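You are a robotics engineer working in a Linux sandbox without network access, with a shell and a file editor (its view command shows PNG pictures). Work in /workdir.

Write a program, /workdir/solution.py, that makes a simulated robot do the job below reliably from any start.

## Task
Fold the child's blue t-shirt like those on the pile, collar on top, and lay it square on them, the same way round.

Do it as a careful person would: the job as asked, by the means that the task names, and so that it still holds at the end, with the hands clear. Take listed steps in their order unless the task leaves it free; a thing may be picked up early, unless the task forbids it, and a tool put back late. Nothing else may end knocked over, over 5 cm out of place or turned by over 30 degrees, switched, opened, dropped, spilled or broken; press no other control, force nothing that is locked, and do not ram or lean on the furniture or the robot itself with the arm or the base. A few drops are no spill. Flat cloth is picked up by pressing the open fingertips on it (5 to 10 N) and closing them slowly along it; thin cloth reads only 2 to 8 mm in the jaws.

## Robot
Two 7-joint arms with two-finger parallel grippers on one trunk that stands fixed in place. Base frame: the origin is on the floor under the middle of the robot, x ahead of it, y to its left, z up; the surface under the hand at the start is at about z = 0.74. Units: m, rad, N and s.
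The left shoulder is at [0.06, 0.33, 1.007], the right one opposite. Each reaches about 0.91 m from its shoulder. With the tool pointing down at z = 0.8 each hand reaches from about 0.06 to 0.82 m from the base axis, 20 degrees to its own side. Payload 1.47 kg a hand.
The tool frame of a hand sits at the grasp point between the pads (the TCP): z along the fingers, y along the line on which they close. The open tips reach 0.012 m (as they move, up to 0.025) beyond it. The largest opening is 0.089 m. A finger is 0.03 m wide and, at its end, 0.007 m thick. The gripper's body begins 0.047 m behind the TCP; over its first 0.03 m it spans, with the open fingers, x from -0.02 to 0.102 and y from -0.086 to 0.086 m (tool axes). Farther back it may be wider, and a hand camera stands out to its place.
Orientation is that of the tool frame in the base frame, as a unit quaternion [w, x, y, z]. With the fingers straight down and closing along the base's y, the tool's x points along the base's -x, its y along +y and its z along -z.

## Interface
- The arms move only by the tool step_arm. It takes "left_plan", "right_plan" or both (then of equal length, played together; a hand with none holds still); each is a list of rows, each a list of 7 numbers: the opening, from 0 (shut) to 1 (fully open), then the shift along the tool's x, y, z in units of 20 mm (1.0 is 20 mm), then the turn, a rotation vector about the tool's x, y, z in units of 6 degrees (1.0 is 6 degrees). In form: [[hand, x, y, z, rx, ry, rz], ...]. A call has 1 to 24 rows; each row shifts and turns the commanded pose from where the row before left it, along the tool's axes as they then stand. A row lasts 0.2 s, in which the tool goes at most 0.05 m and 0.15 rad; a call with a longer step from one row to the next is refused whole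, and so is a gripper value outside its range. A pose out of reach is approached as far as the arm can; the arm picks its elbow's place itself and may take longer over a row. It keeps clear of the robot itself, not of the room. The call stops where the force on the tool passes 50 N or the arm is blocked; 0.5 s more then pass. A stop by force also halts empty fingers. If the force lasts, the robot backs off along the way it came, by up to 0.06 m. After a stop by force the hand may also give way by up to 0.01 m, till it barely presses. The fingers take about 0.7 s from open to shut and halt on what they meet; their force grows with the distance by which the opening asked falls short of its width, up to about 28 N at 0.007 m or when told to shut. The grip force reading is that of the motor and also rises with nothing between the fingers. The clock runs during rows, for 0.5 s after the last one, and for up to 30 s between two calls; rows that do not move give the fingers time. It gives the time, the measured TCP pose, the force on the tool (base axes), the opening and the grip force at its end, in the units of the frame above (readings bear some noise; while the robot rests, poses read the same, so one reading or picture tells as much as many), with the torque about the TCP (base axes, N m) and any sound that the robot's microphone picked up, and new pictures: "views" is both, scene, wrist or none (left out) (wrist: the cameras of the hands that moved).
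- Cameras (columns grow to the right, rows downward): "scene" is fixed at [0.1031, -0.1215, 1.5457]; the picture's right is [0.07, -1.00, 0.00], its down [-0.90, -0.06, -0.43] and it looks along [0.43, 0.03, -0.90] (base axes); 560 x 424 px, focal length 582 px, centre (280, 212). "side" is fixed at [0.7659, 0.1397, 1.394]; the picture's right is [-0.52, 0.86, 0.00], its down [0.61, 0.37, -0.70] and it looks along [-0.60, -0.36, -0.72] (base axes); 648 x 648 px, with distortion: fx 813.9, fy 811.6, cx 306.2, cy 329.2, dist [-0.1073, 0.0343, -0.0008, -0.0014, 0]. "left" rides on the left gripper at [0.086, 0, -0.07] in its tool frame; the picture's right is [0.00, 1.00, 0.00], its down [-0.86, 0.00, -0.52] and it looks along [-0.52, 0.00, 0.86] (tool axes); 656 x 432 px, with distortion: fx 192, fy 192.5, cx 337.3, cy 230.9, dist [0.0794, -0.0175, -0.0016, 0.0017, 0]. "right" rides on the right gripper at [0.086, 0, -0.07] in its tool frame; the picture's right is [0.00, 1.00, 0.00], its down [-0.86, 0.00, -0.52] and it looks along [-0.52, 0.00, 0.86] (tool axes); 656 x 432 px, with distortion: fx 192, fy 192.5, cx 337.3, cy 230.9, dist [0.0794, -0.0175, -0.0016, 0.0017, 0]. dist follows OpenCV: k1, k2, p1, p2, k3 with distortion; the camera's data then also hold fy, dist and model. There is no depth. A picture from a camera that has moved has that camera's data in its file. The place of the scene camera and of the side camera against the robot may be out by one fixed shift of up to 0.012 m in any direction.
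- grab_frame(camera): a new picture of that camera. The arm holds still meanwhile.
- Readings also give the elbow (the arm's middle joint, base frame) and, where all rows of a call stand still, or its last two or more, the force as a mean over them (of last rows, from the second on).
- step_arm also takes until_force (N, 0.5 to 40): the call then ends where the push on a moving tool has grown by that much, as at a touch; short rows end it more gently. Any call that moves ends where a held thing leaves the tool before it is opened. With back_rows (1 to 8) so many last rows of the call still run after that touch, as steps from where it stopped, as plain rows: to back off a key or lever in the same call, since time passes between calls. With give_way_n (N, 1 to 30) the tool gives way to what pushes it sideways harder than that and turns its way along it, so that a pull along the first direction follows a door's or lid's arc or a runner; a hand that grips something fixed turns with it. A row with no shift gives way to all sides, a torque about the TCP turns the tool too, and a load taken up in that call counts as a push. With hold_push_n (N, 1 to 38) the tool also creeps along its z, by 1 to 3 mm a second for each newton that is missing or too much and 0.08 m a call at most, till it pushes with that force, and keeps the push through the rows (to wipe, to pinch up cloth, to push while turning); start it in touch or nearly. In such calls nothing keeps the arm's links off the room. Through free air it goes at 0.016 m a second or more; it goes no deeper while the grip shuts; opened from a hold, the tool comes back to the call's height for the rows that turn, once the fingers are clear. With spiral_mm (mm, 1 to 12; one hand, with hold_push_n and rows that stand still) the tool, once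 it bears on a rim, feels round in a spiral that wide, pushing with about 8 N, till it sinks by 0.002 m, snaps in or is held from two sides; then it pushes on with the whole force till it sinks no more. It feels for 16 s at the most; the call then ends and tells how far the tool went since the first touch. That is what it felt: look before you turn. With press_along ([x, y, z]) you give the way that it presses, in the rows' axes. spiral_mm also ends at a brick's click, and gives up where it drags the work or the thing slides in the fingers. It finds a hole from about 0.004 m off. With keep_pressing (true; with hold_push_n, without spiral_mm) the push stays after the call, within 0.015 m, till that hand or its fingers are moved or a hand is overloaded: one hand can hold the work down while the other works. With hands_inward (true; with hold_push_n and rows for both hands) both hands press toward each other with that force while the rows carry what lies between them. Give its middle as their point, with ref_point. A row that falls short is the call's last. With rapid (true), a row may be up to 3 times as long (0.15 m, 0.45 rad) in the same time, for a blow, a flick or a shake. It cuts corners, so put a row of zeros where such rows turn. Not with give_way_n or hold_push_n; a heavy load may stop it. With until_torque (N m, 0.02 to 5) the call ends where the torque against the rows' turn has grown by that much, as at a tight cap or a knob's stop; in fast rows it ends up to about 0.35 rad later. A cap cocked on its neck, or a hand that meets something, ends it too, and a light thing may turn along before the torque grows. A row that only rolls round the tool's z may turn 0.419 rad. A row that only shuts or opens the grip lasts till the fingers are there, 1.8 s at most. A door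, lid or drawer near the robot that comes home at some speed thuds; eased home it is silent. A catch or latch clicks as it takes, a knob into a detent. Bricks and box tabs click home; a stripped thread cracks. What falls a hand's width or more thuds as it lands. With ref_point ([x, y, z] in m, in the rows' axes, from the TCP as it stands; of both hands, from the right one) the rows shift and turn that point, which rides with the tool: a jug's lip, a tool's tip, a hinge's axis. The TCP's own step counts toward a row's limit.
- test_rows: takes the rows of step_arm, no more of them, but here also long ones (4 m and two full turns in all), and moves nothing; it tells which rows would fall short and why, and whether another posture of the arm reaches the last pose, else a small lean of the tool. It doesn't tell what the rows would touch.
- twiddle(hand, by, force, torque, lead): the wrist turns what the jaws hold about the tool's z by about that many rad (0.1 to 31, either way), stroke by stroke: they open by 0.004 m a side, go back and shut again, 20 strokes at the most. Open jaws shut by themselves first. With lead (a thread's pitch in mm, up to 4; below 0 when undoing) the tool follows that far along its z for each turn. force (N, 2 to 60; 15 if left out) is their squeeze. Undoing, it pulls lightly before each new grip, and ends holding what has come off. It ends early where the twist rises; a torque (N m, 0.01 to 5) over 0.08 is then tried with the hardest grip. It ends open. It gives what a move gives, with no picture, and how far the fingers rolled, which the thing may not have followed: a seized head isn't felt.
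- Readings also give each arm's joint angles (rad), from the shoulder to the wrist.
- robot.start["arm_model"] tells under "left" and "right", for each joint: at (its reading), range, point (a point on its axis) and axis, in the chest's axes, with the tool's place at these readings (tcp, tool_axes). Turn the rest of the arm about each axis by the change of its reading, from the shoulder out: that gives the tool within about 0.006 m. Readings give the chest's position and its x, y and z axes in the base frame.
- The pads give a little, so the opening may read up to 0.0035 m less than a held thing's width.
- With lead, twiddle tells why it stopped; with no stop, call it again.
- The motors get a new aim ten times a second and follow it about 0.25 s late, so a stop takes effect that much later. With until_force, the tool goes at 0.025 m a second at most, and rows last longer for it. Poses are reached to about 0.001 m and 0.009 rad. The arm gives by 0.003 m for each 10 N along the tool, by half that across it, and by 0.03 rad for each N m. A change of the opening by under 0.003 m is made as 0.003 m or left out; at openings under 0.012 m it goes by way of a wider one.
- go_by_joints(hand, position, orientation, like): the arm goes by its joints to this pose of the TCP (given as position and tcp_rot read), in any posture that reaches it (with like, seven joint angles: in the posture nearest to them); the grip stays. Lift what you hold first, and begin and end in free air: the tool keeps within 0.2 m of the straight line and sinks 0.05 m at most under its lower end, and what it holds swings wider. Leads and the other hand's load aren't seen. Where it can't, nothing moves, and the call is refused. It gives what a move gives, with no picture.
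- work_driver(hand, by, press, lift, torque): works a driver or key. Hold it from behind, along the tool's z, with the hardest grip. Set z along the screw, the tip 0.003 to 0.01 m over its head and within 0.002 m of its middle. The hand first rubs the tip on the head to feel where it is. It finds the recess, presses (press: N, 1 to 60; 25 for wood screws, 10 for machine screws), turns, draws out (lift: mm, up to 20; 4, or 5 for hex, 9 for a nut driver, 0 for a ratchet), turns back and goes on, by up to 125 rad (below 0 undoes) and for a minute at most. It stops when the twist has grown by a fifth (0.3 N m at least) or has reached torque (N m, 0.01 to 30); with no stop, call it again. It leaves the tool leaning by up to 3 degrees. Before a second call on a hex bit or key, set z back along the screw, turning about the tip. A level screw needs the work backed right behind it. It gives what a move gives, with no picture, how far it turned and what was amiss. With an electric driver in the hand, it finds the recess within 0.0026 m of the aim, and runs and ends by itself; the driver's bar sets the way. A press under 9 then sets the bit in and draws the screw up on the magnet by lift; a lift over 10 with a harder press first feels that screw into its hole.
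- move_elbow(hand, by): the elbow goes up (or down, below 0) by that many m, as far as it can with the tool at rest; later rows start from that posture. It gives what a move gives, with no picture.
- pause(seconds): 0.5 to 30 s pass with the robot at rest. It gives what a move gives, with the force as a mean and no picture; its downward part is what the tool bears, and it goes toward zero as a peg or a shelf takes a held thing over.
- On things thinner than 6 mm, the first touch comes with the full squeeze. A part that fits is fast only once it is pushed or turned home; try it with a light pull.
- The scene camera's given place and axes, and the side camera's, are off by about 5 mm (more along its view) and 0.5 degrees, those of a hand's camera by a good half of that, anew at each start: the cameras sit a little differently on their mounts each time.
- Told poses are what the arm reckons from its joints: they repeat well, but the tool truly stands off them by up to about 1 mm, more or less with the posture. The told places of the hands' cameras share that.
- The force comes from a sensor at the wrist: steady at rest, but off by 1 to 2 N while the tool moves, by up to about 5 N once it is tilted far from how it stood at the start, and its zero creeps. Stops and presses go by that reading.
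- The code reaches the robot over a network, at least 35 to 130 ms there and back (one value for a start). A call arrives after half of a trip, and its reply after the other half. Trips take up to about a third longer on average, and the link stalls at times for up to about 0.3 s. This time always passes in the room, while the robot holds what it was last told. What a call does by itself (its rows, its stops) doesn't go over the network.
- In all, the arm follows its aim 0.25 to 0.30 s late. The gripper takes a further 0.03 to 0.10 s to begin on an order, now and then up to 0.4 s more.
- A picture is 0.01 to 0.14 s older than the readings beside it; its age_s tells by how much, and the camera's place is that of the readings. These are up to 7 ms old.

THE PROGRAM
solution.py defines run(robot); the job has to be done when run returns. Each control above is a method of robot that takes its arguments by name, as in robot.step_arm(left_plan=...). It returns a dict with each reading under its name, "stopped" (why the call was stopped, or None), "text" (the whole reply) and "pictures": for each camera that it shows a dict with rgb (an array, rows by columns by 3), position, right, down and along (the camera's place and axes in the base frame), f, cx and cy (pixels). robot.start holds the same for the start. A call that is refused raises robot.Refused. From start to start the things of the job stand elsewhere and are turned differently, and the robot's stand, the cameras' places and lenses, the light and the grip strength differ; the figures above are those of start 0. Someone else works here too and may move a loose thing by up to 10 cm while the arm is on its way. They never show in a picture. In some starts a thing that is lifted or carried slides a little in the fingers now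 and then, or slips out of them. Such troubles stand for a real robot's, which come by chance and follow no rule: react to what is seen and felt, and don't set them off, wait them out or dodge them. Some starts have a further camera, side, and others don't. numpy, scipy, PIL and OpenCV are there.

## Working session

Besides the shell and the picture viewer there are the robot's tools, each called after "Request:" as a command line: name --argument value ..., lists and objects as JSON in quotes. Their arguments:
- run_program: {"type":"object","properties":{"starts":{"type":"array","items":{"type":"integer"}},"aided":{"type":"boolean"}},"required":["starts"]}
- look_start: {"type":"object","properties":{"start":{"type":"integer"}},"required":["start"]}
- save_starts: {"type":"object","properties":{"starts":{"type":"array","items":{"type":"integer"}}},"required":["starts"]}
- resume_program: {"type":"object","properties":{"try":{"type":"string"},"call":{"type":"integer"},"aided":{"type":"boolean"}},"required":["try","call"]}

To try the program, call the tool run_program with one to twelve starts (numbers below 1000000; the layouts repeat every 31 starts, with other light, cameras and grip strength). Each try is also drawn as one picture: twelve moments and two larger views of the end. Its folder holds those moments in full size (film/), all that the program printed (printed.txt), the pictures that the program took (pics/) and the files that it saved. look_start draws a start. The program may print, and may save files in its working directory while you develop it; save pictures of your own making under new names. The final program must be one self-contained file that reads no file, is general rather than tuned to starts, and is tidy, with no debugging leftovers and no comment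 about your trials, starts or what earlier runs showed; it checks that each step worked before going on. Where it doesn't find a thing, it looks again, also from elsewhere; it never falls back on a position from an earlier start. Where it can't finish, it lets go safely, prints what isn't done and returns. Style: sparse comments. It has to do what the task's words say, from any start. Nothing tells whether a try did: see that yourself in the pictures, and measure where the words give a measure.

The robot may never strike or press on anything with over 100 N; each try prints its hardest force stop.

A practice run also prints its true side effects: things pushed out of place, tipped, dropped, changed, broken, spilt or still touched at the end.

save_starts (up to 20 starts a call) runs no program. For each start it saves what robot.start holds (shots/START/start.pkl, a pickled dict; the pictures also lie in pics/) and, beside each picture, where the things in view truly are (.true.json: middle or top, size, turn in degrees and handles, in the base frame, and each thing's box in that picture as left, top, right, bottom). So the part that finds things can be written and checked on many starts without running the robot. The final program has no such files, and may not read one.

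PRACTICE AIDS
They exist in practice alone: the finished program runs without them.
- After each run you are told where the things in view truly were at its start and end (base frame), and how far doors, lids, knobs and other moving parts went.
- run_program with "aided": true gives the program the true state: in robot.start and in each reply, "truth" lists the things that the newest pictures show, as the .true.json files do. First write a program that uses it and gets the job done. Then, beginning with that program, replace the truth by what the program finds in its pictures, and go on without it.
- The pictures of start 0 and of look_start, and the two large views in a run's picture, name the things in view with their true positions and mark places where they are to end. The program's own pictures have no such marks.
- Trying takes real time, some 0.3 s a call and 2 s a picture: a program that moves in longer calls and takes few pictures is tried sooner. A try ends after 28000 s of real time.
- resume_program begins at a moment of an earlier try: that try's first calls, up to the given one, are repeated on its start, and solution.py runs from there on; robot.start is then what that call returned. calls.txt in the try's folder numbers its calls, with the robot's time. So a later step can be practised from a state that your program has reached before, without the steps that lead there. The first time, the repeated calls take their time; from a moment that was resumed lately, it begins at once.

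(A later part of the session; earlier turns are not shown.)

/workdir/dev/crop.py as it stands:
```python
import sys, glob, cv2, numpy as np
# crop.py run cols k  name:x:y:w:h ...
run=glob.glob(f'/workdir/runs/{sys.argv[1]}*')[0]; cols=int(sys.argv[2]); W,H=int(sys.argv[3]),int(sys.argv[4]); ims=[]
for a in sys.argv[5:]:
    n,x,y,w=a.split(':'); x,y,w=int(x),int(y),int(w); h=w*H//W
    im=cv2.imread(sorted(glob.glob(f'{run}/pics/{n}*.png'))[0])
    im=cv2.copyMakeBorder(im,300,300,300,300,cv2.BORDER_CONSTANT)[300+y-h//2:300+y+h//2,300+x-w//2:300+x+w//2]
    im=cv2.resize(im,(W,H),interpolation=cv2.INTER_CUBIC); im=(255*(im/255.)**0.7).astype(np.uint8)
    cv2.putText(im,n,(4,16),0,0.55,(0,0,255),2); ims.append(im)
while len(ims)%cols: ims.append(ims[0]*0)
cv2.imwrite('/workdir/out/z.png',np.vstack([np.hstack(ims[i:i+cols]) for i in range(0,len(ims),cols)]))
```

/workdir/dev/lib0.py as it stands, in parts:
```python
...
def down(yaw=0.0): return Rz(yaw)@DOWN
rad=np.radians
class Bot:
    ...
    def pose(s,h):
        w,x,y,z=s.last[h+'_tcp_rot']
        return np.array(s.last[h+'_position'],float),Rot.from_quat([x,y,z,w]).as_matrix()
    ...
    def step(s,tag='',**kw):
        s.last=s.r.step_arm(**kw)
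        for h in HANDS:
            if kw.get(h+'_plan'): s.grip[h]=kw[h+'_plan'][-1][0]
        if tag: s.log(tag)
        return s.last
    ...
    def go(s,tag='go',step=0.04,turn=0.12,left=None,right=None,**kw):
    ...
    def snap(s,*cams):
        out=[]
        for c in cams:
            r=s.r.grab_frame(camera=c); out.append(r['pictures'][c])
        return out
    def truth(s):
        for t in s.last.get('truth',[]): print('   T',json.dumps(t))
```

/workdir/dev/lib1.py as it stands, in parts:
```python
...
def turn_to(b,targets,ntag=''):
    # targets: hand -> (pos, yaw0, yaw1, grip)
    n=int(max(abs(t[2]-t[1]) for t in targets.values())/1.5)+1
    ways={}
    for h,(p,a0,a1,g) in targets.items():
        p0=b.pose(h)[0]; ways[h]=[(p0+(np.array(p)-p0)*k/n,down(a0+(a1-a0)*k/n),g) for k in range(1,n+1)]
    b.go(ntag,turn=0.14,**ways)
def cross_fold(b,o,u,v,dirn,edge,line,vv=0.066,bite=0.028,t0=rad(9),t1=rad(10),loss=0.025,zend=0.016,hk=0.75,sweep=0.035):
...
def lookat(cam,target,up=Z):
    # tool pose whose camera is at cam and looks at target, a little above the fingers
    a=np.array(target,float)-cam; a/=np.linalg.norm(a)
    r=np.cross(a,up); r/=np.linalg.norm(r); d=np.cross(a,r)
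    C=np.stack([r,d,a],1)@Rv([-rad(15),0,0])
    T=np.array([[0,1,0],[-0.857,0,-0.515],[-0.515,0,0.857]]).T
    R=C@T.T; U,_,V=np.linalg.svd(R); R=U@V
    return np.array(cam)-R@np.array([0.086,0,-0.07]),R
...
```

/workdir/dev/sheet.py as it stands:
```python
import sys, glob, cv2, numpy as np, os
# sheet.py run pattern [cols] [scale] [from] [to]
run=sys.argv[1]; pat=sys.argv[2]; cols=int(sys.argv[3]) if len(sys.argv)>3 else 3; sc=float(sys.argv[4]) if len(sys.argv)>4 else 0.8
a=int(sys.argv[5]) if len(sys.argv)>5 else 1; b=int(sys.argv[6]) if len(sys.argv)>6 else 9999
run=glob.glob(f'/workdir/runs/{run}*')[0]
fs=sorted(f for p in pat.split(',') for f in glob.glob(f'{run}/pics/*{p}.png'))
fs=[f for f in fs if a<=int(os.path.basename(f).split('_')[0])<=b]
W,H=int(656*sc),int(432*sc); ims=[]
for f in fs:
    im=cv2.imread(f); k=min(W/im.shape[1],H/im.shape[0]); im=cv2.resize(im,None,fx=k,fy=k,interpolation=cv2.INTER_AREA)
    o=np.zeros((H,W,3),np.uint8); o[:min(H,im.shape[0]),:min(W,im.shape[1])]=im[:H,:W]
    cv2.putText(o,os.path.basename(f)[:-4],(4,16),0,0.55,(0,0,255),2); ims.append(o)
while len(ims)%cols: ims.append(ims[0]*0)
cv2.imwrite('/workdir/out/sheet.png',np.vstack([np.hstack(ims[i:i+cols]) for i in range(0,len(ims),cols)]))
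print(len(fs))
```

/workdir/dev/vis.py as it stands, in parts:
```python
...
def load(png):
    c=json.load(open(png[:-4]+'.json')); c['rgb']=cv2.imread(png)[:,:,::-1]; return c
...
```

View /workdir/out/sheet.png

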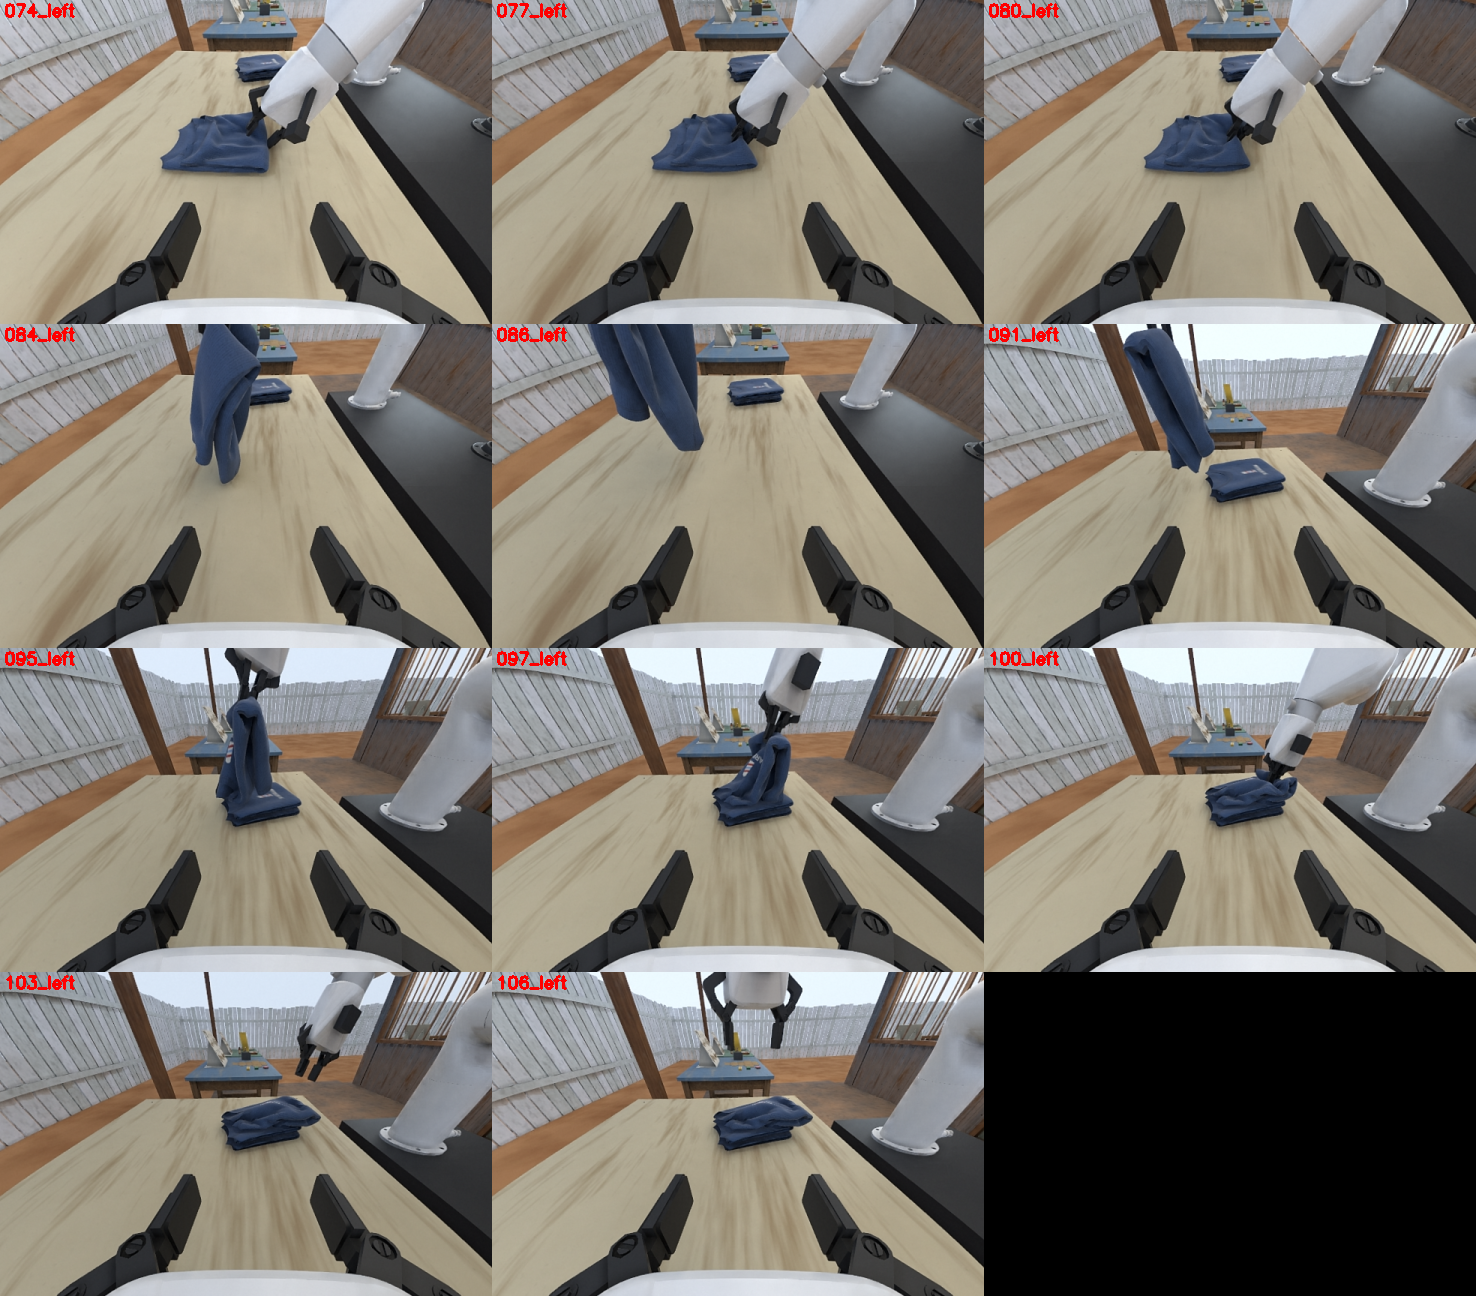

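```bash
cd /workdir; cat > dev/reach.py <<'E'
import json,glob,numpy as np
for s in range(31):
    T={}
    for f in glob.glob(f'/workdir/shots/{s}/pics/*.true.json'):
        d=json.load(open(f))
        for t in (d if isinstance(d,list) else d.get('things',d)):
            T[json.dumps({k:v for k,v in t.items() if 'box' not in k},sort_keys=True)]=t
    if s==0:
        for t in T.values(): print(t)
    break
E
python3 dev/reach.py; cat dev/overview.py | head -40
```

```text
{'name': 'small blue t-shirt', 'centre': [0.481, -0.068, 0.742], 'corners': [[0.235, -0.212, 0.742], [0.572, -0.33, 0.743], [0.619, 0.172, 0.743], [0.266, 0.119, 0.742]], 'top_z': 0.748, 'own_corners': [[0.235, -0.212, 0.742], [0.266, 0.119, 0.742], [0.619, 0.172, 0.743], [0.572, -0.33, 0.743]], 'lies_open': 1.0, 'neck': [0.683, -0.087, 0.742], 'box': [99, -19, 382, 269]}
{'name': 'folded blue t-shirt', 'centre': [0.36, -0.483, 0.771], 'size': [0.189, 0.229, 0.021], 'yaw': -100.0, 'tilt': 0, 'foot_top_z': [0.761, 0.782], 'box': [-33, 21, 48, 181]}
{'name': 'folded blue t-shirt', 'centre': [0.37, -0.486, 0.75], 'size': [0.189, 0.229, 0.021], 'yaw': -103.0, 'tilt': 0, 'foot_top_z': [0.738, 0.762], 'box': [-33, 18, 64, 182]}
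import pickle, json, numpy as np, cv2, glob
for s in range(31):
    d=pickle.load(open(f'shots/{s}/start.pkl','rb'))
    th={}
    for f in sorted(glob.glob(f'shots/{s}/pics/*.true.json')):
        for t in json.load(open(f))['things']:
            th[(t['name'],tuple(t['centre']))]=t
    print('---',s,list(d['pictures']),d['left_position'],d['right_position'],d['chest position'], np.round(d['pictures']['scene']['position'],2))
    for t in th.values():
        if 'neck' in t:
            c=np.array(t['own_corners']); hem=c[1]-c[0]; mid=(c[0]+c[1])/2; ax=np.array(t['neck'])-mid
            print('  ',t['name'],t['centre'],'hemw %.3f len %.3f ang %.0f span %.3f'%(np.linalg.norm(hem),np.linalg.norm(ax),np.degrees(np.arctan2(ax[1],ax[0])),np.linalg.norm(c[2]-c[3])),'hemmid',mid.round(3),t['lies_open'],t['top_z'])
        else: print('  ',t['name'],t['centre'],t.get('size'),t.get('yaw'),t.get('foot_top_z'))
```

```bash
cd /workdir; cat > dev/reach.py <<'E'
import json,glob,numpy as np
out={}
for s in range(31):
    th={}
    for f in sorted(glob.glob(f'/workdir/shots/{s}/pics/*.true.json')):
        for t in json.load(open(f))['things']: th[(t['name'],tuple(t['centre']))]=t
    sh=[t for t in th.values() if 'neck' in t][0]
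    c=np.array(sh['own_corners']); mid=(c[0]+c[1])/2; ax=np.array(sh['neck'])-mid; a=np.arctan2(ax[1],ax[0])
    pl=sorted([t for t in th.values() if 'folded' in t['name']],key=lambda t:-t['centre'][2])
    if not pl: print(s,'no pile'); continue
    p=pl[0]; pa=np.radians(p['yaw']+90); pc=np.array(p['centre'][:2]); u=np.array([np.cos(pa),np.sin(pa)]); v=np.array([-u[1],u[0]])
    L=np.array([0.06,0.33])
    d=lambda i,j: np.linalg.norm(pc+u*0.10*i+v*0.075*j-L)
    out[s]=dict(hem=mid[:2].tolist(),a=a,pc=pc.tolist(),pa=pa)
    print('%2d hem %.2f %.2f ang %3.0f | pile %.2f %.2f ang %3.0f | left-hand dist NL %.2f FL %.2f NR %.2f'%(s,*mid[:2],np.degrees(a),*pc,np.degrees(pa),d(-1,1),d(1,1),d(-1,-1)))
json.dump(out,open('/workdir/dev/layouts.json','w'))
E
python3 dev/reach.py
cat > dev/e8.py <<'E'
def run(robot):
    b=Bot(robot)
    o=np.array([0.2405,0.0555,0]); u=np.array([1.0,0,0]); v=np.cross(Z,u)
    turn_to(b,{'left':([0.55,0.18,0.88],np.pi,rad(270),0.4),'right':([0.55,-0.07,0.88],-np.pi,-rad(270),0.4)})
    cross_fold(b,o,u,v,-1,0.428,0.200,loss=0.028,bite=0.028)
    b.go('up',left=([0.35,0.25,0.95],None,1),right=([0.35,-0.12,0.95],None,1))
    b.snap('left','right','scene','side')
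    b.go('watch',left=lookat(np.array([0.36,0.33,0.93]),[0.34,0.05,0.77]))
    b.snap('left')
    b.truth()
E
cat dev/lib0.py dev/lib1.py dev/e8.py > solution.py
```

```text
 0 hem 0.25 -0.05 ang  -5 | pile 0.36 -0.48 ang -10 | left-hand dist NL 0.75 FL 0.86 NR 0.89
 1 hem 0.23 0.02 ang   2 | pile 0.47 -0.45 ang  33 | left-hand dist NL 0.82 FL 0.80 NR 0.97
 2 hem 0.25 0.01 ang   6 | pile 0.50 -0.43 ang  34 | left-hand dist NL 0.81 FL 0.80 NR 0.96
 3 hem 0.28 0.10 ang -11 | pile 0.39 -0.38 ang  11 | left-hand dist NL 0.69 FL 0.74 NR 0.84
 4 hem 0.23 -0.03 ang  -1 | pile 0.43 -0.46 ang   4 | left-hand dist NL 0.77 FL 0.85 NR 0.92
 5 hem 0.22 0.00 ang   2 | pile 0.43 -0.42 ang  18 | left-hand dist NL 0.76 FL 0.79 NR 0.91
 6 hem 0.27 0.07 ang  -5 | pile 0.42 -0.43 ang  11 | left-hand dist NL 0.75 FL 0.80 NR 0.90
 7 hem 0.25 0.11 ang  -9 | pile 0.38 -0.44 ang -20 | left-hand dist NL 0.71 FL 0.85 NR 0.83
 8 hem 0.26 -0.00 ang   2 | pile 0.37 -0.38 ang   3 | left-hand dist NL 0.67 FL 0.75 NR 0.82
 9 hem 0.26 0.07 ang   7 | pile 0.46 -0.38 ang  -4 | left-hand dist NL 0.70 FL 0.82 NR 0.83
10 hem 0.26 0.09 ang  -9 | pile 0.45 -0.43 ang -25 | left-hand dist NL 0.73 FL 0.89 NR 0.83
11 hem 0.25 0.00 ang   9 | pile 0.39 -0.36 ang  10 | left-hand dist NL 0.67 FL 0.73 NR 0.82
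12 hem 0.24 0.06 ang  -0 | pile 0.46 -0.43 ang  15 | left-hand dist NL 0.77 FL 0.81 NR 0.91
13 hem 0.30 0.18 ang -10 | pile 0.52 -0.29 ang -17 | left-hand dist NL 0.65 FL 0.82 NR 0.74
14 hem 0.27 0.02 ang   8 | pile 0.41 -0.44 ang  -8 | left-hand dist NL 0.73 FL 0.85 NR 0.87
15 hem 0.27 0.07 ang   4 | pile 0.45 -0.35 ang -10 | left-hand dist NL 0.67 FL 0.80 NR 0.79
16 hem 0.25 0.10 ang  -6 | pile 0.45 -0.40 ang   9 | left-hand dist NL 0.73 FL 0.80 NR 0.87
17 hem 0.26 0.06 ang   8 | pile 0.41 -0.39 ang   1 | left-hand dist NL 0.70 FL 0.79 NR 0.84
18 hem 0.26 0.00 ang  11 | pile 0.34 -0.43 ang   3 | left-hand dist NL 0.71 FL 0.78 NR 0.86
19 hem 0.28 0.10 ang -11 | pile 0.42 -0.44 ang -10 | left-hand dist NL 0.73 FL 0.86 NR 0.86
20 hem 0.23 0.01 ang   0 | pile 0.44 -0.39 ang   8 | left-hand dist NL 0.71 FL 0.79 NR 0.86
21 hem 0.26 0.14 ang -11 | pile 0.39 -0.36 ang  19 | left-hand dist NL 0.69 FL 0.72 NR 0.84
22 hem 0.28 0.07 ang   6 | pile 0.46 -0.39 ang  30 | left-hand dist NL 0.75 FL 0.75 NR 0.90
23 hem 0.28 0.03 ang  -0 | pile 0.38 -0.39 ang  19 | left-hand dist NL 0.71 FL 0.73 NR 0.86
24 hem 0.25 0.01 ang   8 | pile 0.41 -0.43 ang  29 | left-hand dist NL 0.78 FL 0.76 NR 0.93
25 hem 0.30 -0.09 ang   1 | pile 0.39 -0.54 ang  -7 | left-hand dist NL 0.82 FL 0.91 NR 0.96
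26 hem 0.31 0.12 ang   6 | pile 0.38 -0.26 ang   5 | left-hand dist NL 0.57 FL 0.66 NR 0.71
27 hem 0.25 0.12 ang   9 | pile 0.46 -0.28 ang -14 | left-hand dist NL 0.61 FL 0.76 NR 0.72
28 hem 0.23 0.06 ang   1 | pile 0.40 -0.44 ang  11 | left-hand dist NL 0.75 FL 0.80 NR 0.90
29 hem 0.31 0.06 ang   4 | pile 0.46 -0.37 ang   3 | left-hand dist NL 0.69 FL 0.79 NR 0.83
30 hem 0.27 -0.01 ang  14 | pile 0.44 -0.44 ang -20 | left-hand dist NL 0.74 FL 0.89 NR 0.85
```

Request:
resume_program --try "008_start12" --call 31 --aided true

```text
start 12: the program ran to its end; ended at 65 s after 24 calls; force stops 0; side effects: none; picture: runs/011_start12/film.png
truly, at the start (base frame, m): small blue t-shirt middle [0.475, 0.057, 0.742], its own corners (two of the hem, then the upper outer ends) [[0.242, -0.108, 0.742], [0.245, 0.225, 0.742], [0.592, 0.309, 0.743], [0.588, -0.196, 0.743]], the middle of its top edge [0.678, 0.056, 0.742], 100% lying open; folded blue t-shirt middle [0.458, -0.428, 0.771], turned -75.0 degrees; folded blue t-shirt middle [0.468, -0.415, 0.75], turned -77.0 degrees
truly, at the end (base frame, m): small blue t-shirt middle [0.341, 0.053, 0.753], its own corners (two of the hem, then the upper outer ends) [[0.253, 0.011, 0.747], [0.252, 0.091, 0.749], [0.309, 0.031, 0.746], [0.37, -0.021, 0.75]], the middle of its top edge [0.227, 0.056, 0.742], 29% lying open; folded blue t-shirt middle [0.458, -0.428, 0.771], turned -75.0 degrees; folded blue t-shirt middle [0.468, -0.415, 0.75], turned -77.0 degrees; wash basket middle [0.62, 0.56, 0.782], turned -90.0 degrees
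 0.8438] F [-0.6, 0.1, 0.1] w 0.0265 ff 0.0 q [1.384, -0.244, -0.243, 2.719, -0.368, 0.567, 3.016]
      >> ["left joints allow a turn about the tool's z of: [6.283, -0.873]", "right joints allow a turn about the tool's z of: [0.0, -6.283]"]
[up] t=60.5 wall=117 stop=None
      left [0.3487, 0.2495, 0.9512] F [0.0, -0.3, 0.1] w 0.0885 ff 0.0 q [0.874, -0.874, -0.534, 2.744, -0.511, 1.059, 2.267]
      right [0.3489, -0.1196, 0.9508] F [-0.4, 0.4, 0.2] w 0.0889 ff 0.1 q [1.197, -0.562, -0.494, 2.588, -0.422, 0.93, 2.546]
      >> ["left joints allow a turn about the tool's z of: [5.934, -1.92]", "right joints allow a turn about the tool's z of: [1.745, -6.283]"]
[watch] t=63.7 wall=125 stop=None
      left [0.3532, 0.2592, 0.9154] F [-0.2, 0.0, 0.3] w 0.0885 ff 0.0 q [0.829, -1.927, -1.326, 3.157, -1.567, 1.239, 1.632]
      right [0.349, -0.1196, 0.9509] F [-0.5, 0.2, 0.3] w 0.0889 ff 0.1 q [1.197, -0.562, -0.494, 2.588, -0.422, 0.93, 2.545]
      >> ['left hand out of reach, approached as far as the arm can: row 9 (row 9: joint 4 at its end (1 is at the shoulder); short by 0.005 m and 0.105 rad)', "left joints allow a turn about the tool's z of: [4.538, -1.396]"]
[watch] t=64.7 wall=125 stop=None
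      left [0.3534, 0.2592, 0.9152] F [-0.1, 0.0, 0.6] w 0.0885 ff 0.0 q [0.815, -1.927, -1.34, 3.161, -1.576, 1.23, 1.609]
      right [0.3489, -0.1196, 0.9508] F [-0.4, 0.1, 0.2] w 0.0889 ff 0.0 q [1.197, -0.562, -0.494, 2.588, -0.422, 0.93, 2.545]
      >> ['left hand out of reach, approached as far as the arm can: row 1 (row 1: joint 4 at its end (1 is at the shoulder); short by 0.005 m and 0.105 rad)', "left joints allow a turn about the tool's z of: [4.538, -1.396]"]
   T {"name": "small blue t-shirt", "centre": [0.341, 0.053, 0.753], "corners": [[0.229, 0.14, 0.756], [0.246, -0.041, 0.748], [0.431, -0.044, 0.753], [0.433, 0.155, 0.743]], "top_z": 0.785, "own_corners": [[0.253, 0.011, 0.747], [0.252, 0.091, 0.749], [0.309, 0.031, 0.746], [0.37, -0.021, 0.75]], "lies_open": 0.29, "neck": [0.227, 0.056, 0.742]}
   T {"name": "folded blue t-shirt", "centre": [0.458, -0.428, 0.771], "size": [0.189, 0.229, 0.021], "yaw": -75.0, "tilt": 0, "foot_top_z": [0.761, 0.782]}
   T {"name": "folded blue t-shirt", "centre": [0.468, -0.415, 0.75], "size": [0.189, 0.229, 0.021], "yaw": -77.0, "tilt": 0, "foot_top_z": [0.738, 0.762]}
   T {"name": "wash basket", "centre": [0.62, 0.56, 0.782], "size": [0.24, 0.31, 0.085], "yaw": -90.0, "tilt": 0, "foot_top_z": [0.74, 0.825]}
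```

```bash
cd /workdir; python3 dev/sheet.py 011 left,right,side,scene 3 0.8; grep -A2 '^\[close\|^\[fold' runs/011_start12/printed.txt | cut -c1-150
```

```text
14
[close] t=49.4 wall=29 stop=None
      left [0.646, 0.1218, 0.7707] F [1.4, -1.1, 5.1] w 0.0062 ff 8.3 q [0.635, 0.915, -0.487, 1.33, 0.529, 1.154, 1.607]
      right [0.6463, -0.0123, 0.7684] F [1.7, 0.4, 6.0] w 0.0039 ff 5.8 q [0.653, 1.079, -0.382, 0.991, 0.476, 1.265, 1.843]
--
[fold1] t=53.0 wall=69 stop=None
      left [0.3688, 0.1224, 0.9153] F [0.2, -1.0, 0.0] w 0.0043 ff 21.7 q [1.11, -0.358, -0.513, 2.529, -0.202, 0.867, 2.313]
      right [0.3695, -0.013, 0.9141] F [0.0, 1.1, -0.4] w 0.0027 ff 3.2 q [1.237, -0.075, -0.435, 2.295, -0.045, 0.85, 2.398]
--
[fold2] t=54.8 wall=92 stop=None
      left [0.2628, 0.1219, 0.7874] F [-0.5, -0.6, 1.8] w 0.0043 ff 21.5 q [0.969, -0.274, -0.23, 2.99, -0.527, 0.288, 2.805]
      right [0.2617, -0.0119, 0.7842] F [-0.6, 0.6, 1.1] w 0.0027 ff 2.9 q [1.248, 0.021, -0.234, 2.69, -0.382, 0.316, 2.937]
```

View /workdir/out/sheet.png

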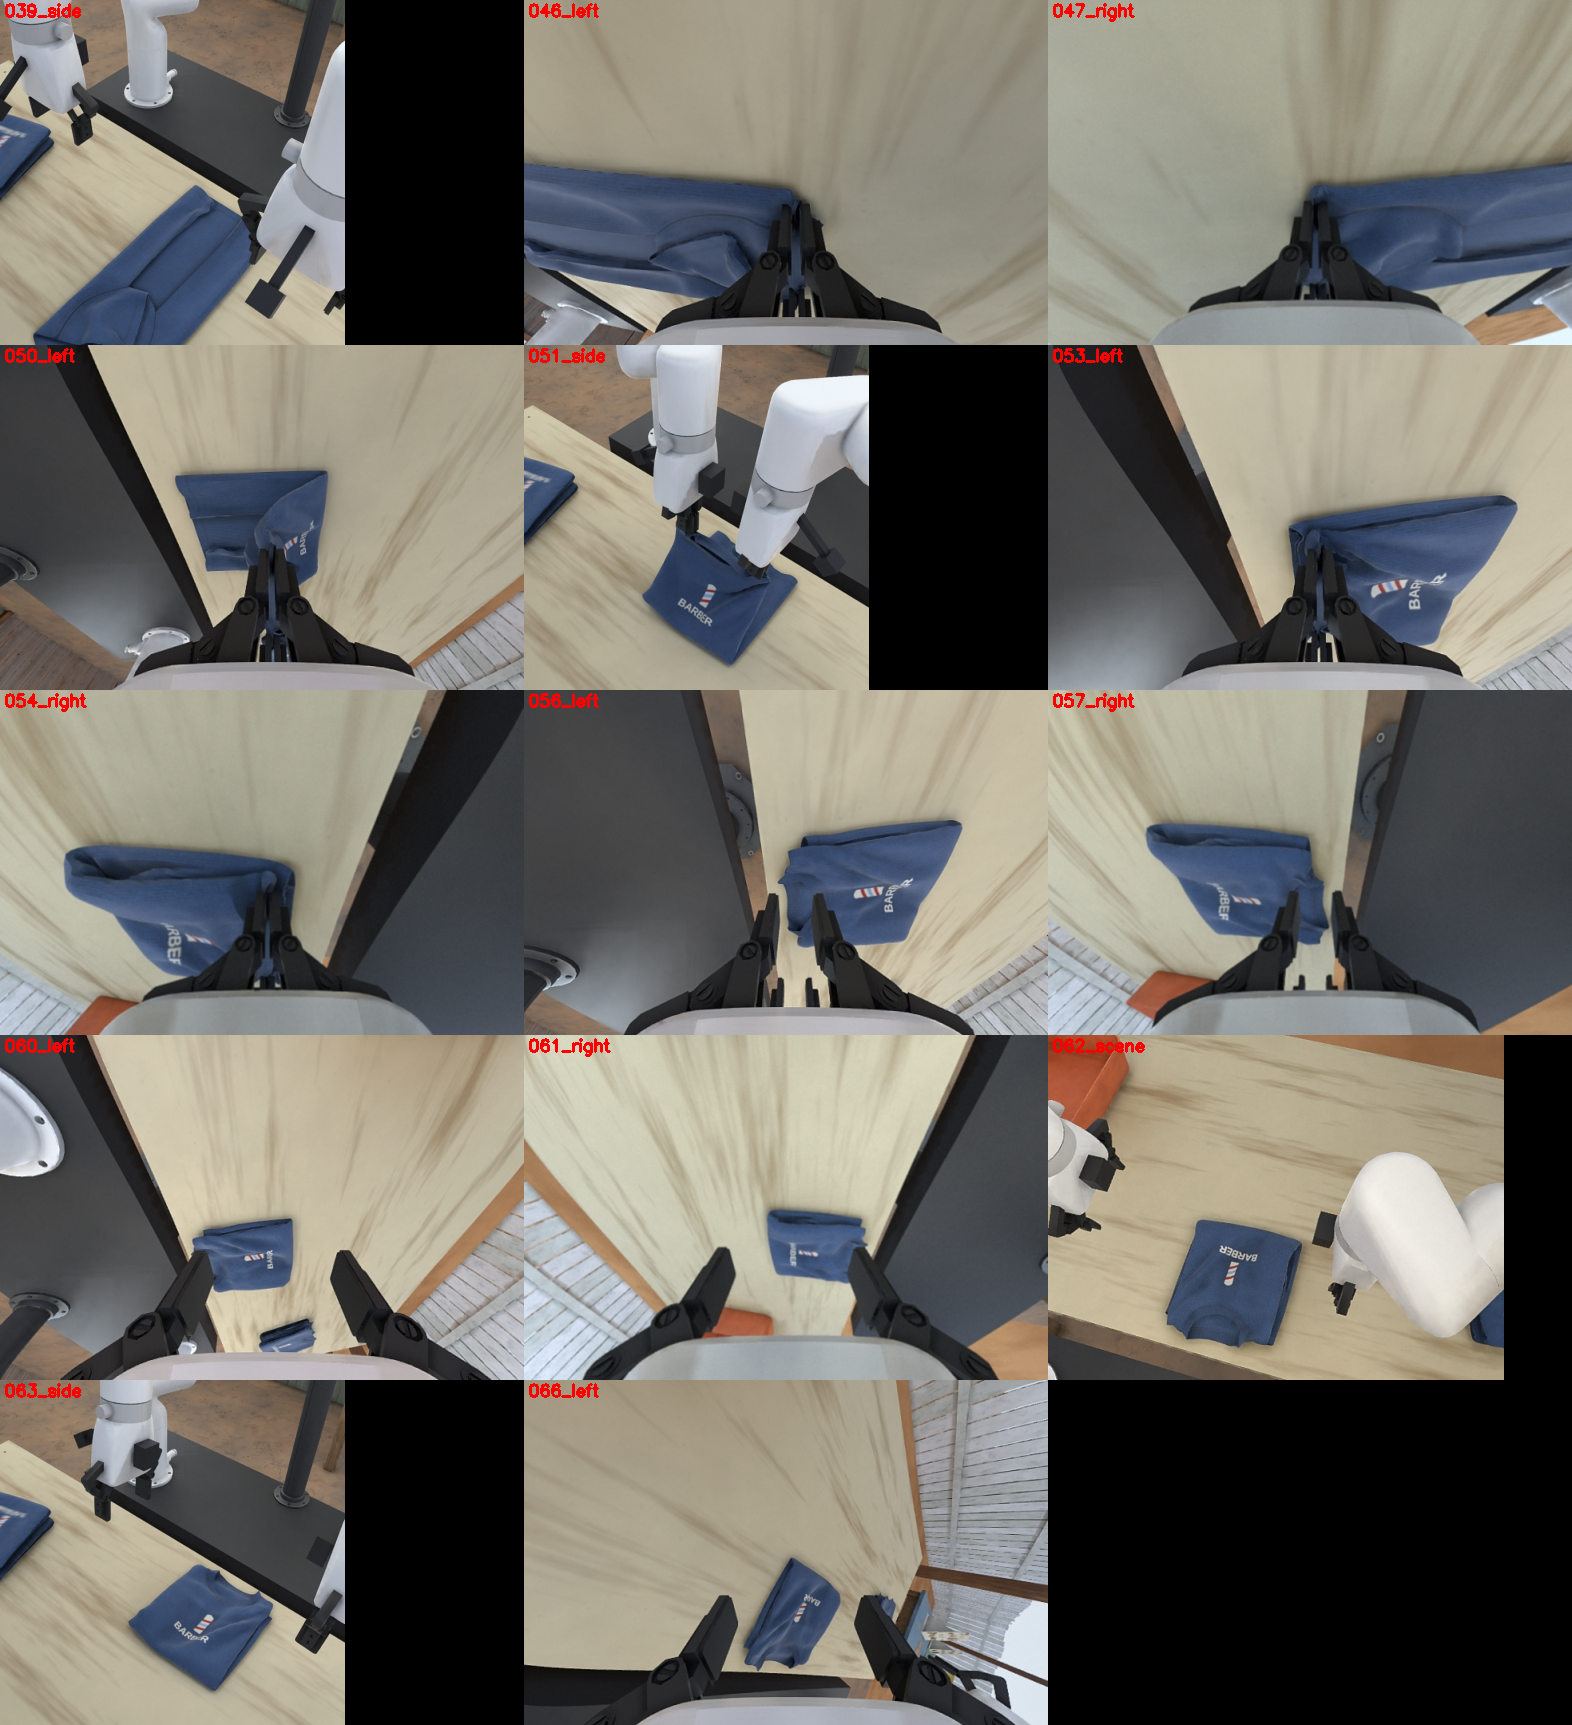

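```bash
cd /workdir; python3 dev/crop.py 011 3 520 480 062:230:305:220 063:290:460:330 066:330:290:200 056:400:250:280 057:250:250:280 060:320:275:150
```

```text
(no output)
```

View /workdir/out/z.png

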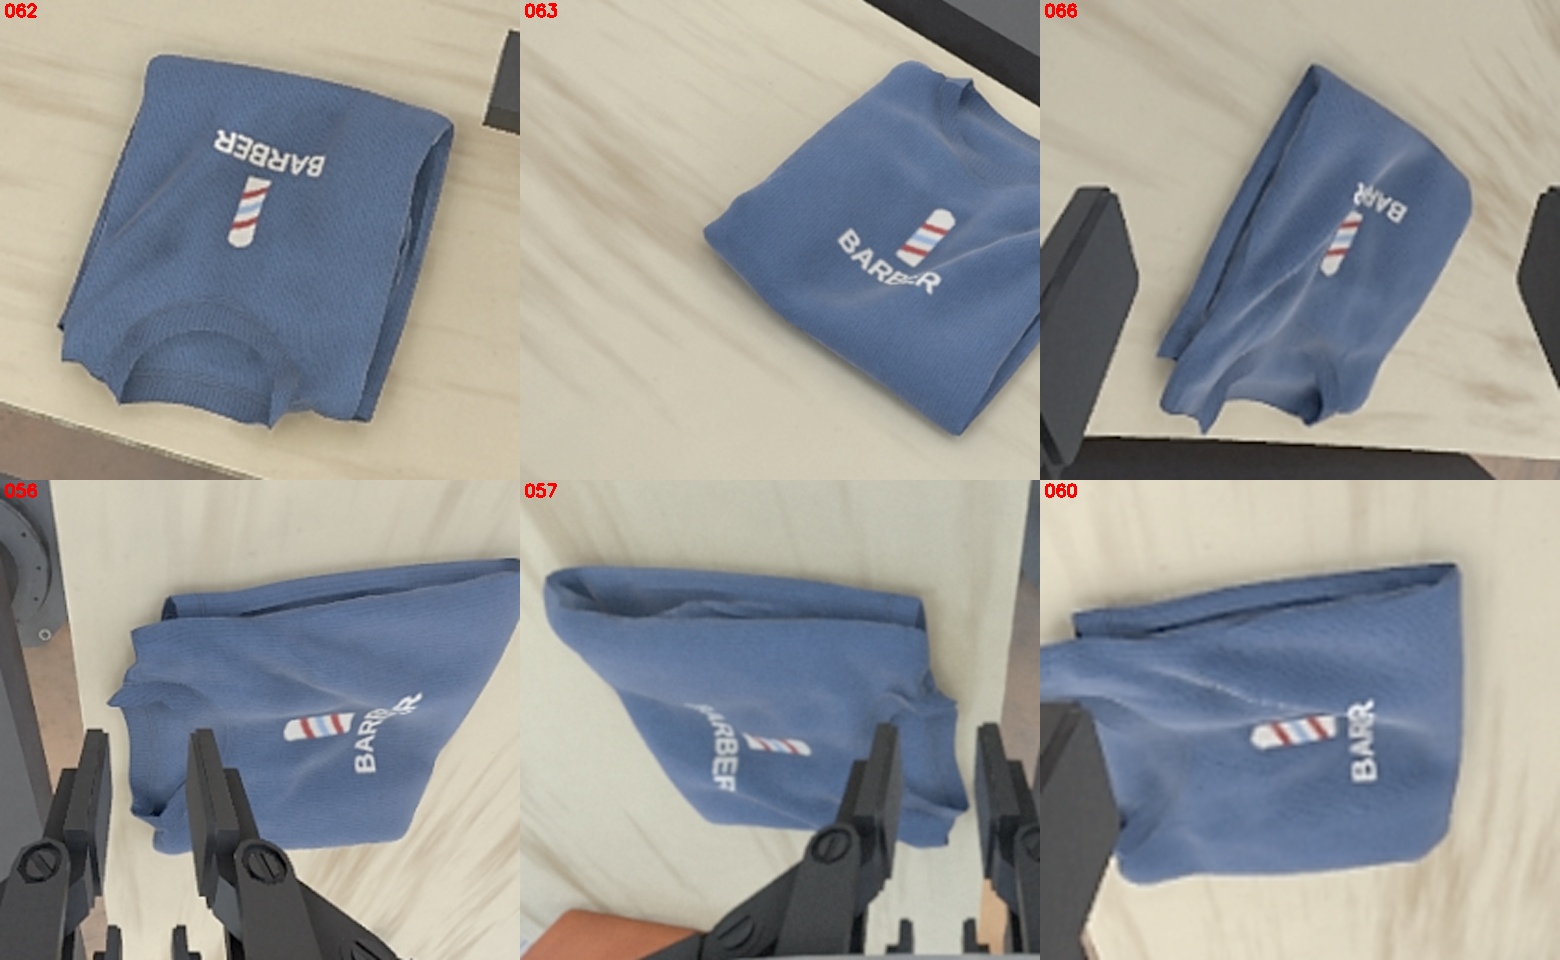

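```bash
cd /workdir; tail -3 runs/011_start12/calls.txt | cut -c1-200
cat >> dev/lib1.py <<'E'
def brief(b):
    for t in b.last.get('truth',[]):
        if 'neck' in t: print('   T',t['centre'],'cor',[c[:2] for c in t['corners']],'top',t['top_z'],'neck',t['neck'])
        elif 'folded' in t['name']: print('   P',t['centre'],t['yaw'])
def rub(b,h,c0,c1,a0,a1,push=4,z=0.79,g=1.0):
    b.go('above',**{h:(np.r_[c0[:2],z+0.03],down(a0),g)})
    b.go('low',**{h:(np.r_[c0[:2],z],down(a0),g)})
    b.step('press',hold_push_n=push,**{h+'_plan':[[g,0,0,0,0,0,0]]*8})
    p=b.pose(h)[0]; n=int(abs(a1-a0)/1.0)+1
    b.go('rub',step=0.02,turn=0.1,hold_push_n=push,**{h:[(np.r_[(c0+(c1-c0)*k/n)[:2],p[2]],down(a0+(a1-a0)*k/n),g) for k in range(1,n+1)]})
    b.go('off',**{h:(b.pose(h)[0]+Z*0.09,)})
E
cat > dev/e9.py <<'E'
def run(robot):
    b=Bot(robot)
    b.go('',left=([0.45,0.3,1.0],down(rad(270)),1))
    turn_to(b,{'right':([0.335,0.055,0.88],-rad(270),-rad(45),1)})
    b.go('watch',left=lookat(np.array([0.45,0.36,1.0]),[0.45,0.0,0.77]))
    rub(b,'right',np.array([0.338,0.055]),np.array([0.55,-0.05]),-rad(45),-rad(45+165))
    b.snap('left','right')
    b.go('',right=([0.45,-0.25,0.98],))
    b.snap('scene','side','right'); brief(b)
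    b.step('',right_plan=[[1,0,0,0,0,0,0]],views='both'); brief(b)
E
cat dev/lib0.py dev/lib1.py dev/e9.py > solution.py
```

```text
53 63.7 s step_arm
54 64.7 s step_arm
55 64.7 s grab_frame
```

Request:
resume_program --try "011_start12" --call 55 --aided true

```text
start 12: the program ran to its end; ended at 98 s after 18 calls; force stops 0; side effects: none; picture: runs/012_start12/film.png
truly, at the start (base frame, m): small blue t-shirt middle [0.475, 0.057, 0.742], its own corners (two of the hem, then the upper outer ends) [[0.242, -0.108, 0.742], [0.245, 0.225, 0.742], [0.592, 0.309, 0.743], [0.588, -0.196, 0.743]], the middle of its top edge [0.678, 0.056, 0.742], 100% lying open; folded blue t-shirt middle [0.458, -0.428, 0.771], turned -75.0 degrees; folded blue t-shirt middle [0.468, -0.415, 0.75], turned -77.0 degrees
truly, at the end (base frame, m): small blue t-shirt middle [0.587, -0.023, 0.753], its own corners (two of the hem, then the upper outer ends) [[0.598, 0.077, 0.748], [0.666, 0.036, 0.75], [0.585, 0.01, 0.746], [0.512, -0.007, 0.749]], the middle of its top edge [0.643, 0.071, 0.747], 28% lying open; folded blue t-shirt middle [0.458, -0.428, 0.771], turned -75.0 degrees; folded blue t-shirt middle [0.468, -0.415, 0.75], turned -77.0 degrees; wash basket middle [0.62, 0.56, 0.782], turned -90.0 degrees
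, 0.3169, 0.8979] F [0.0, 0.5, 0.1] w 0.0885 ff 0.1 q [1.286, -1.7, -1.658, 2.262, -0.475, 1.18, -1.431]
      right [0.3384, 0.0553, 0.8201] F [-0.4, 0.1, 0.3] w 0.0889 ff 0.1 q [1.812, 0.375, -0.888, 2.189, 0.424, 0.759, -1.719]
      >> ["right joints allow a turn about the tool's z of: [5.236, -1.571]"]
[low] t=83.3 wall=17 stop=None
      left [0.4495, 0.3168, 0.8979] F [0.0, 0.4, 0.1] w 0.0885 ff 0.0 q [1.286, -1.7, -1.658, 2.262, -0.475, 1.18, -1.431]
      right [0.3387, 0.0547, 0.7903] F [-0.2, 0.3, 0.0] w 0.0889 ff 0.0 q [1.749, 0.44, -0.813, 2.199, 0.503, 0.693, -1.766]
      >> ["right joints allow a turn about the tool's z of: [5.236, -1.571]"]
[press] t=85.5 wall=28 stop=None
      left [0.4495, 0.3169, 0.8979] F [-0.1, 0.5, 0.2] w 0.0885 ff 0.1 q [1.286, -1.7, -1.658, 2.262, -0.475, 1.18, -1.431]
      right [0.3382, 0.0545, 0.7766] F [0.1, 0.3, 0.1] w 0.0889 ff 0.0 q [1.721, 0.468, -0.775, 2.201, 0.538, 0.663, -1.789]
      >> ["right joints allow a turn about the tool's z of: [5.236, -1.571]"]
[rub] t=91.0 wall=76 stop=None
      left [0.4494, 0.3168, 0.898] F [-0.1, 0.6, 0.3] w 0.0885 ff 0.1 q [1.286, -1.7, -1.658, 2.262, -0.475, 1.18, -1.431]
      right [0.5089, -0.0272, 0.7594] F [-1.5, 0.7, 3.6] w 0.0889 ff 0.7 q [1.436, 0.846, -0.96, 1.89, 0.897, 0.906, -0.03]
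      >> ["right joints allow a turn about the tool's z of: [3.142, -4.189]"]
[rub] t=93.0 wall=97 stop=None
      left [0.4493, 0.3169, 0.898] F [-0.1, 0.3, 0.1] w 0.0885 ff 0.1 q [1.286, -1.7, -1.658, 2.262, -0.475, 1.18, -1.431]
      right [0.5508, -0.0486, 0.7592] F [-1.0, 0.8, 3.3] w 0.0889 ff 0.3 q [1.344, 0.941, -0.997, 1.778, 0.955, 0.981, 0.468]
      >> ["right joints allow a turn about the tool's z of: [2.618, -4.712]"]
[off] t=94.2 wall=106 stop=None
      left [0.4495, 0.3169, 0.8979] F [0.1, 0.5, 0.2] w 0.0885 ff 0.0 q [1.286, -1.7, -1.658, 2.262, -0.475, 1.18, -1.431]
      right [0.5506, -0.0486, 0.8468] F [-0.6, 0.4, 0.0] w 0.0889 ff 0.1 q [1.41, 0.813, -1.129, 1.749, 0.817, 1.129, 0.538]
      >> ["right joints allow a turn about the tool's z of: [2.618, -4.014]"]
   T [0.587, -0.023, 0.753] cor [[0.459, -0.051], [0.625, -0.151], [0.721, 0.01], [0.555, 0.11]] top 0.784 neck [0.643, 0.071, 0.747]
   P [0.458, -0.428, 0.771] -75.0
   P [0.468, -0.415, 0.75] -77.0
   T [0.587, -0.023, 0.753] cor [[0.459, -0.051], [0.625, -0.151], [0.721, 0.01], [0.555, 0.11]] top 0.784 neck [0.643, 0.071, 0.747]
   P [0.458, -0.428, 0.771] -75.0
   P [0.468, -0.415, 0.75] -77.0
```

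```bash
cd /workdir; python3 dev/sheet.py 012 left,right,side,scene 3 0.8; cat runs/012_start12/calls.txt | tail -22; grep -c . runs/012_start12/printed.txt; head -40 runs/012_start12/printed.txt | cut -c1-220
```

```text
8
52 60.8 s grab_frame
53 63.7 s step_arm
54 64.7 s step_arm
55 64.7 s grab_frame
56 67.3 s step_arm
57 72.8 s step_arm
58 74.6 s step_arm
59 80.1 s step_arm
60 81.3 s step_arm
61 82.5 s step_arm
62 83.3 s step_arm
63 85.5 s step_arm
64 91.0 s step_arm
65 93.0 s step_arm
66 94.2 s step_arm
67 94.3 s grab_frame
68 94.4 s grab_frame
69 97.2 s step_arm
70 97.4 s grab_frame
71 97.5 s grab_frame
72 97.5 s grab_frame
73 98.4 s step_arm
38
[watch] t=80.1 wall=12 stop=None
      left [0.4499, 0.3157, 0.9093] F [-0.1, 0.7, 0.1] w 0.0885 ff 0.0 q [1.131, -1.726, -1.667, 2.45, -0.597, 0.972, -1.058]
      right [0.335, 0.0548, 0.8781] F [-0.1, 0.3, -0.1] w 0.0889 ff 0.1 q [1.906, 0.223, -0.99, 2.155, 0.241, 0.881, -1.578]
      >> ["left joints allow a turn about the tool's z of: [2.094, -5.236]"]
[watch] t=81.3 wall=14 stop=None
      left [0.4493, 0.3169, 0.8981] F [0.1, 0.2, -0.1] w 0.0885 ff 0.0 q [1.286, -1.698, -1.658, 2.262, -0.475, 1.182, -1.431]
      right [0.335, 0.0548, 0.8781] F [-0.3, 0.3, -0.1] w 0.0889 ff 0.1 q [1.908, 0.223, -0.99, 2.155, 0.241, 0.881, -1.578]
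      >> ["left joints allow a turn about the tool's z of: [1.745, -5.585]"]
[above] t=82.5 wall=15 stop=None
      left [0.4494, 0.3169, 0.8979] F [0.0, 0.5, 0.1] w 0.0885 ff 0.1 q [1.286, -1.7, -1.658, 2.262, -0.475, 1.18, -1.431]
      right [0.3384, 0.0553, 0.8201] F [-0.4, 0.1, 0.3] w 0.0889 ff 0.1 q [1.812, 0.375, -0.888, 2.189, 0.424, 0.759, -1.719]
      >> ["right joints allow a turn about the tool's z of: [5.236, -1.571]"]
[low] t=83.3 wall=17 stop=None
      left [0.4495, 0.3168, 0.8979] F [0.0, 0.4, 0.1] w 0.0885 ff 0.0 q [1.286, -1.7, -1.658, 2.262, -0.475, 1.18, -1.431]
      right [0.3387, 0.0547, 0.7903] F [-0.2, 0.3, 0.0] w 0.0889 ff 0.0 q [1.749, 0.44, -0.813, 2.199, 0.503, 0.693, -1.766]
      >> ["right joints allow a turn about the tool's z of: [5.236, -1.571]"]
[press] t=85.5 wall=28 stop=None
      left [0.4495, 0.3169, 0.8979] F [-0.1, 0.5, 0.2] w 0.0885 ff 0.1 q [1.286, -1.7, -1.658, 2.262, -0.475, 1.18, -1.431]
      right [0.3382, 0.0545, 0.7766] F [0.1, 0.3, 0.1] w 0.0889 ff 0.0 q [1.721, 0.468, -0.775, 2.201, 0.538, 0.663, -1.789]
      >> ["right joints allow a turn about the tool's z of: [5.236, -1.571]"]
[rub] t=91.0 wall=76 stop=None
      left [0.4494, 0.3168, 0.898] F [-0.1, 0.6, 0.3] w 0.0885 ff 0.1 q [1.286, -1.7, -1.658, 2.262, -0.475, 1.18, -1.431]
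      right [0.5089, -0.0272, 0.7594] F [-1.5, 0.7, 3.6] w 0.0889 ff 0.7 q [1.436, 0.846, -0.96, 1.89, 0.897, 0.906, -0.03]
      >> ["right joints allow a turn about the tool's z of: [3.142, -4.189]"]
[rub] t=93.0 wall=97 stop=None
      left [0.4493, 0.3169, 0.898] F [-0.1, 0.3, 0.1] w 0.0885 ff 0.1 q [1.286, -1.7, -1.658, 2.262, -0.475, 1.18, -1.431]
      right [0.5508, -0.0486, 0.7592] F [-1.0, 0.8, 3.3] w 0.0889 ff 0.3 q [1.344, 0.941, -0.997, 1.778, 0.955, 0.981, 0.468]
      >> ["right joints allow a turn about the tool's z of: [2.618, -4.712]"]
[off] t=94.2 wall=106 stop=None
      left [0.4495, 0.3169, 0.8979] F [0.1, 0.5, 0.2] w 0.0885 ff 0.0 q [1.286, -1.7, -1.658, 2.262, -0.475, 1.18, -1.431]
      right [0.5506, -0.0486, 0.8468] F [-0.6, 0.4, 0.0] w 0.0889 ff 0.1 q [1.41, 0.813, -1.129, 1.749, 0.817, 1.129, 0.538]
      >> ["right joints allow a turn about the tool's z of: [2.618, -4.014]"]
   T [0.587, -0.023, 0.753] cor [[0.459, -0.051], [0.625, -0.151], [0.721, 0.01], [0.555, 0.11]] top 0.784 neck [0.643, 0.071, 0.747]
   P [0.458, -0.428, 0.771] -75.0
   P [0.468, -0.415, 0.75] -77.0
   T [0.587, -0.023, 0.753] cor [[0.459, -0.051], [0.625, -0.151], [0.721, 0.01], [0.555, 0.11]] top 0.784 neck [0.643, 0.071, 0.747]
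   P [0.458, -0.428, 0.771] -75.0
   P [0.468, -0.415, 0.75] -77.0
```

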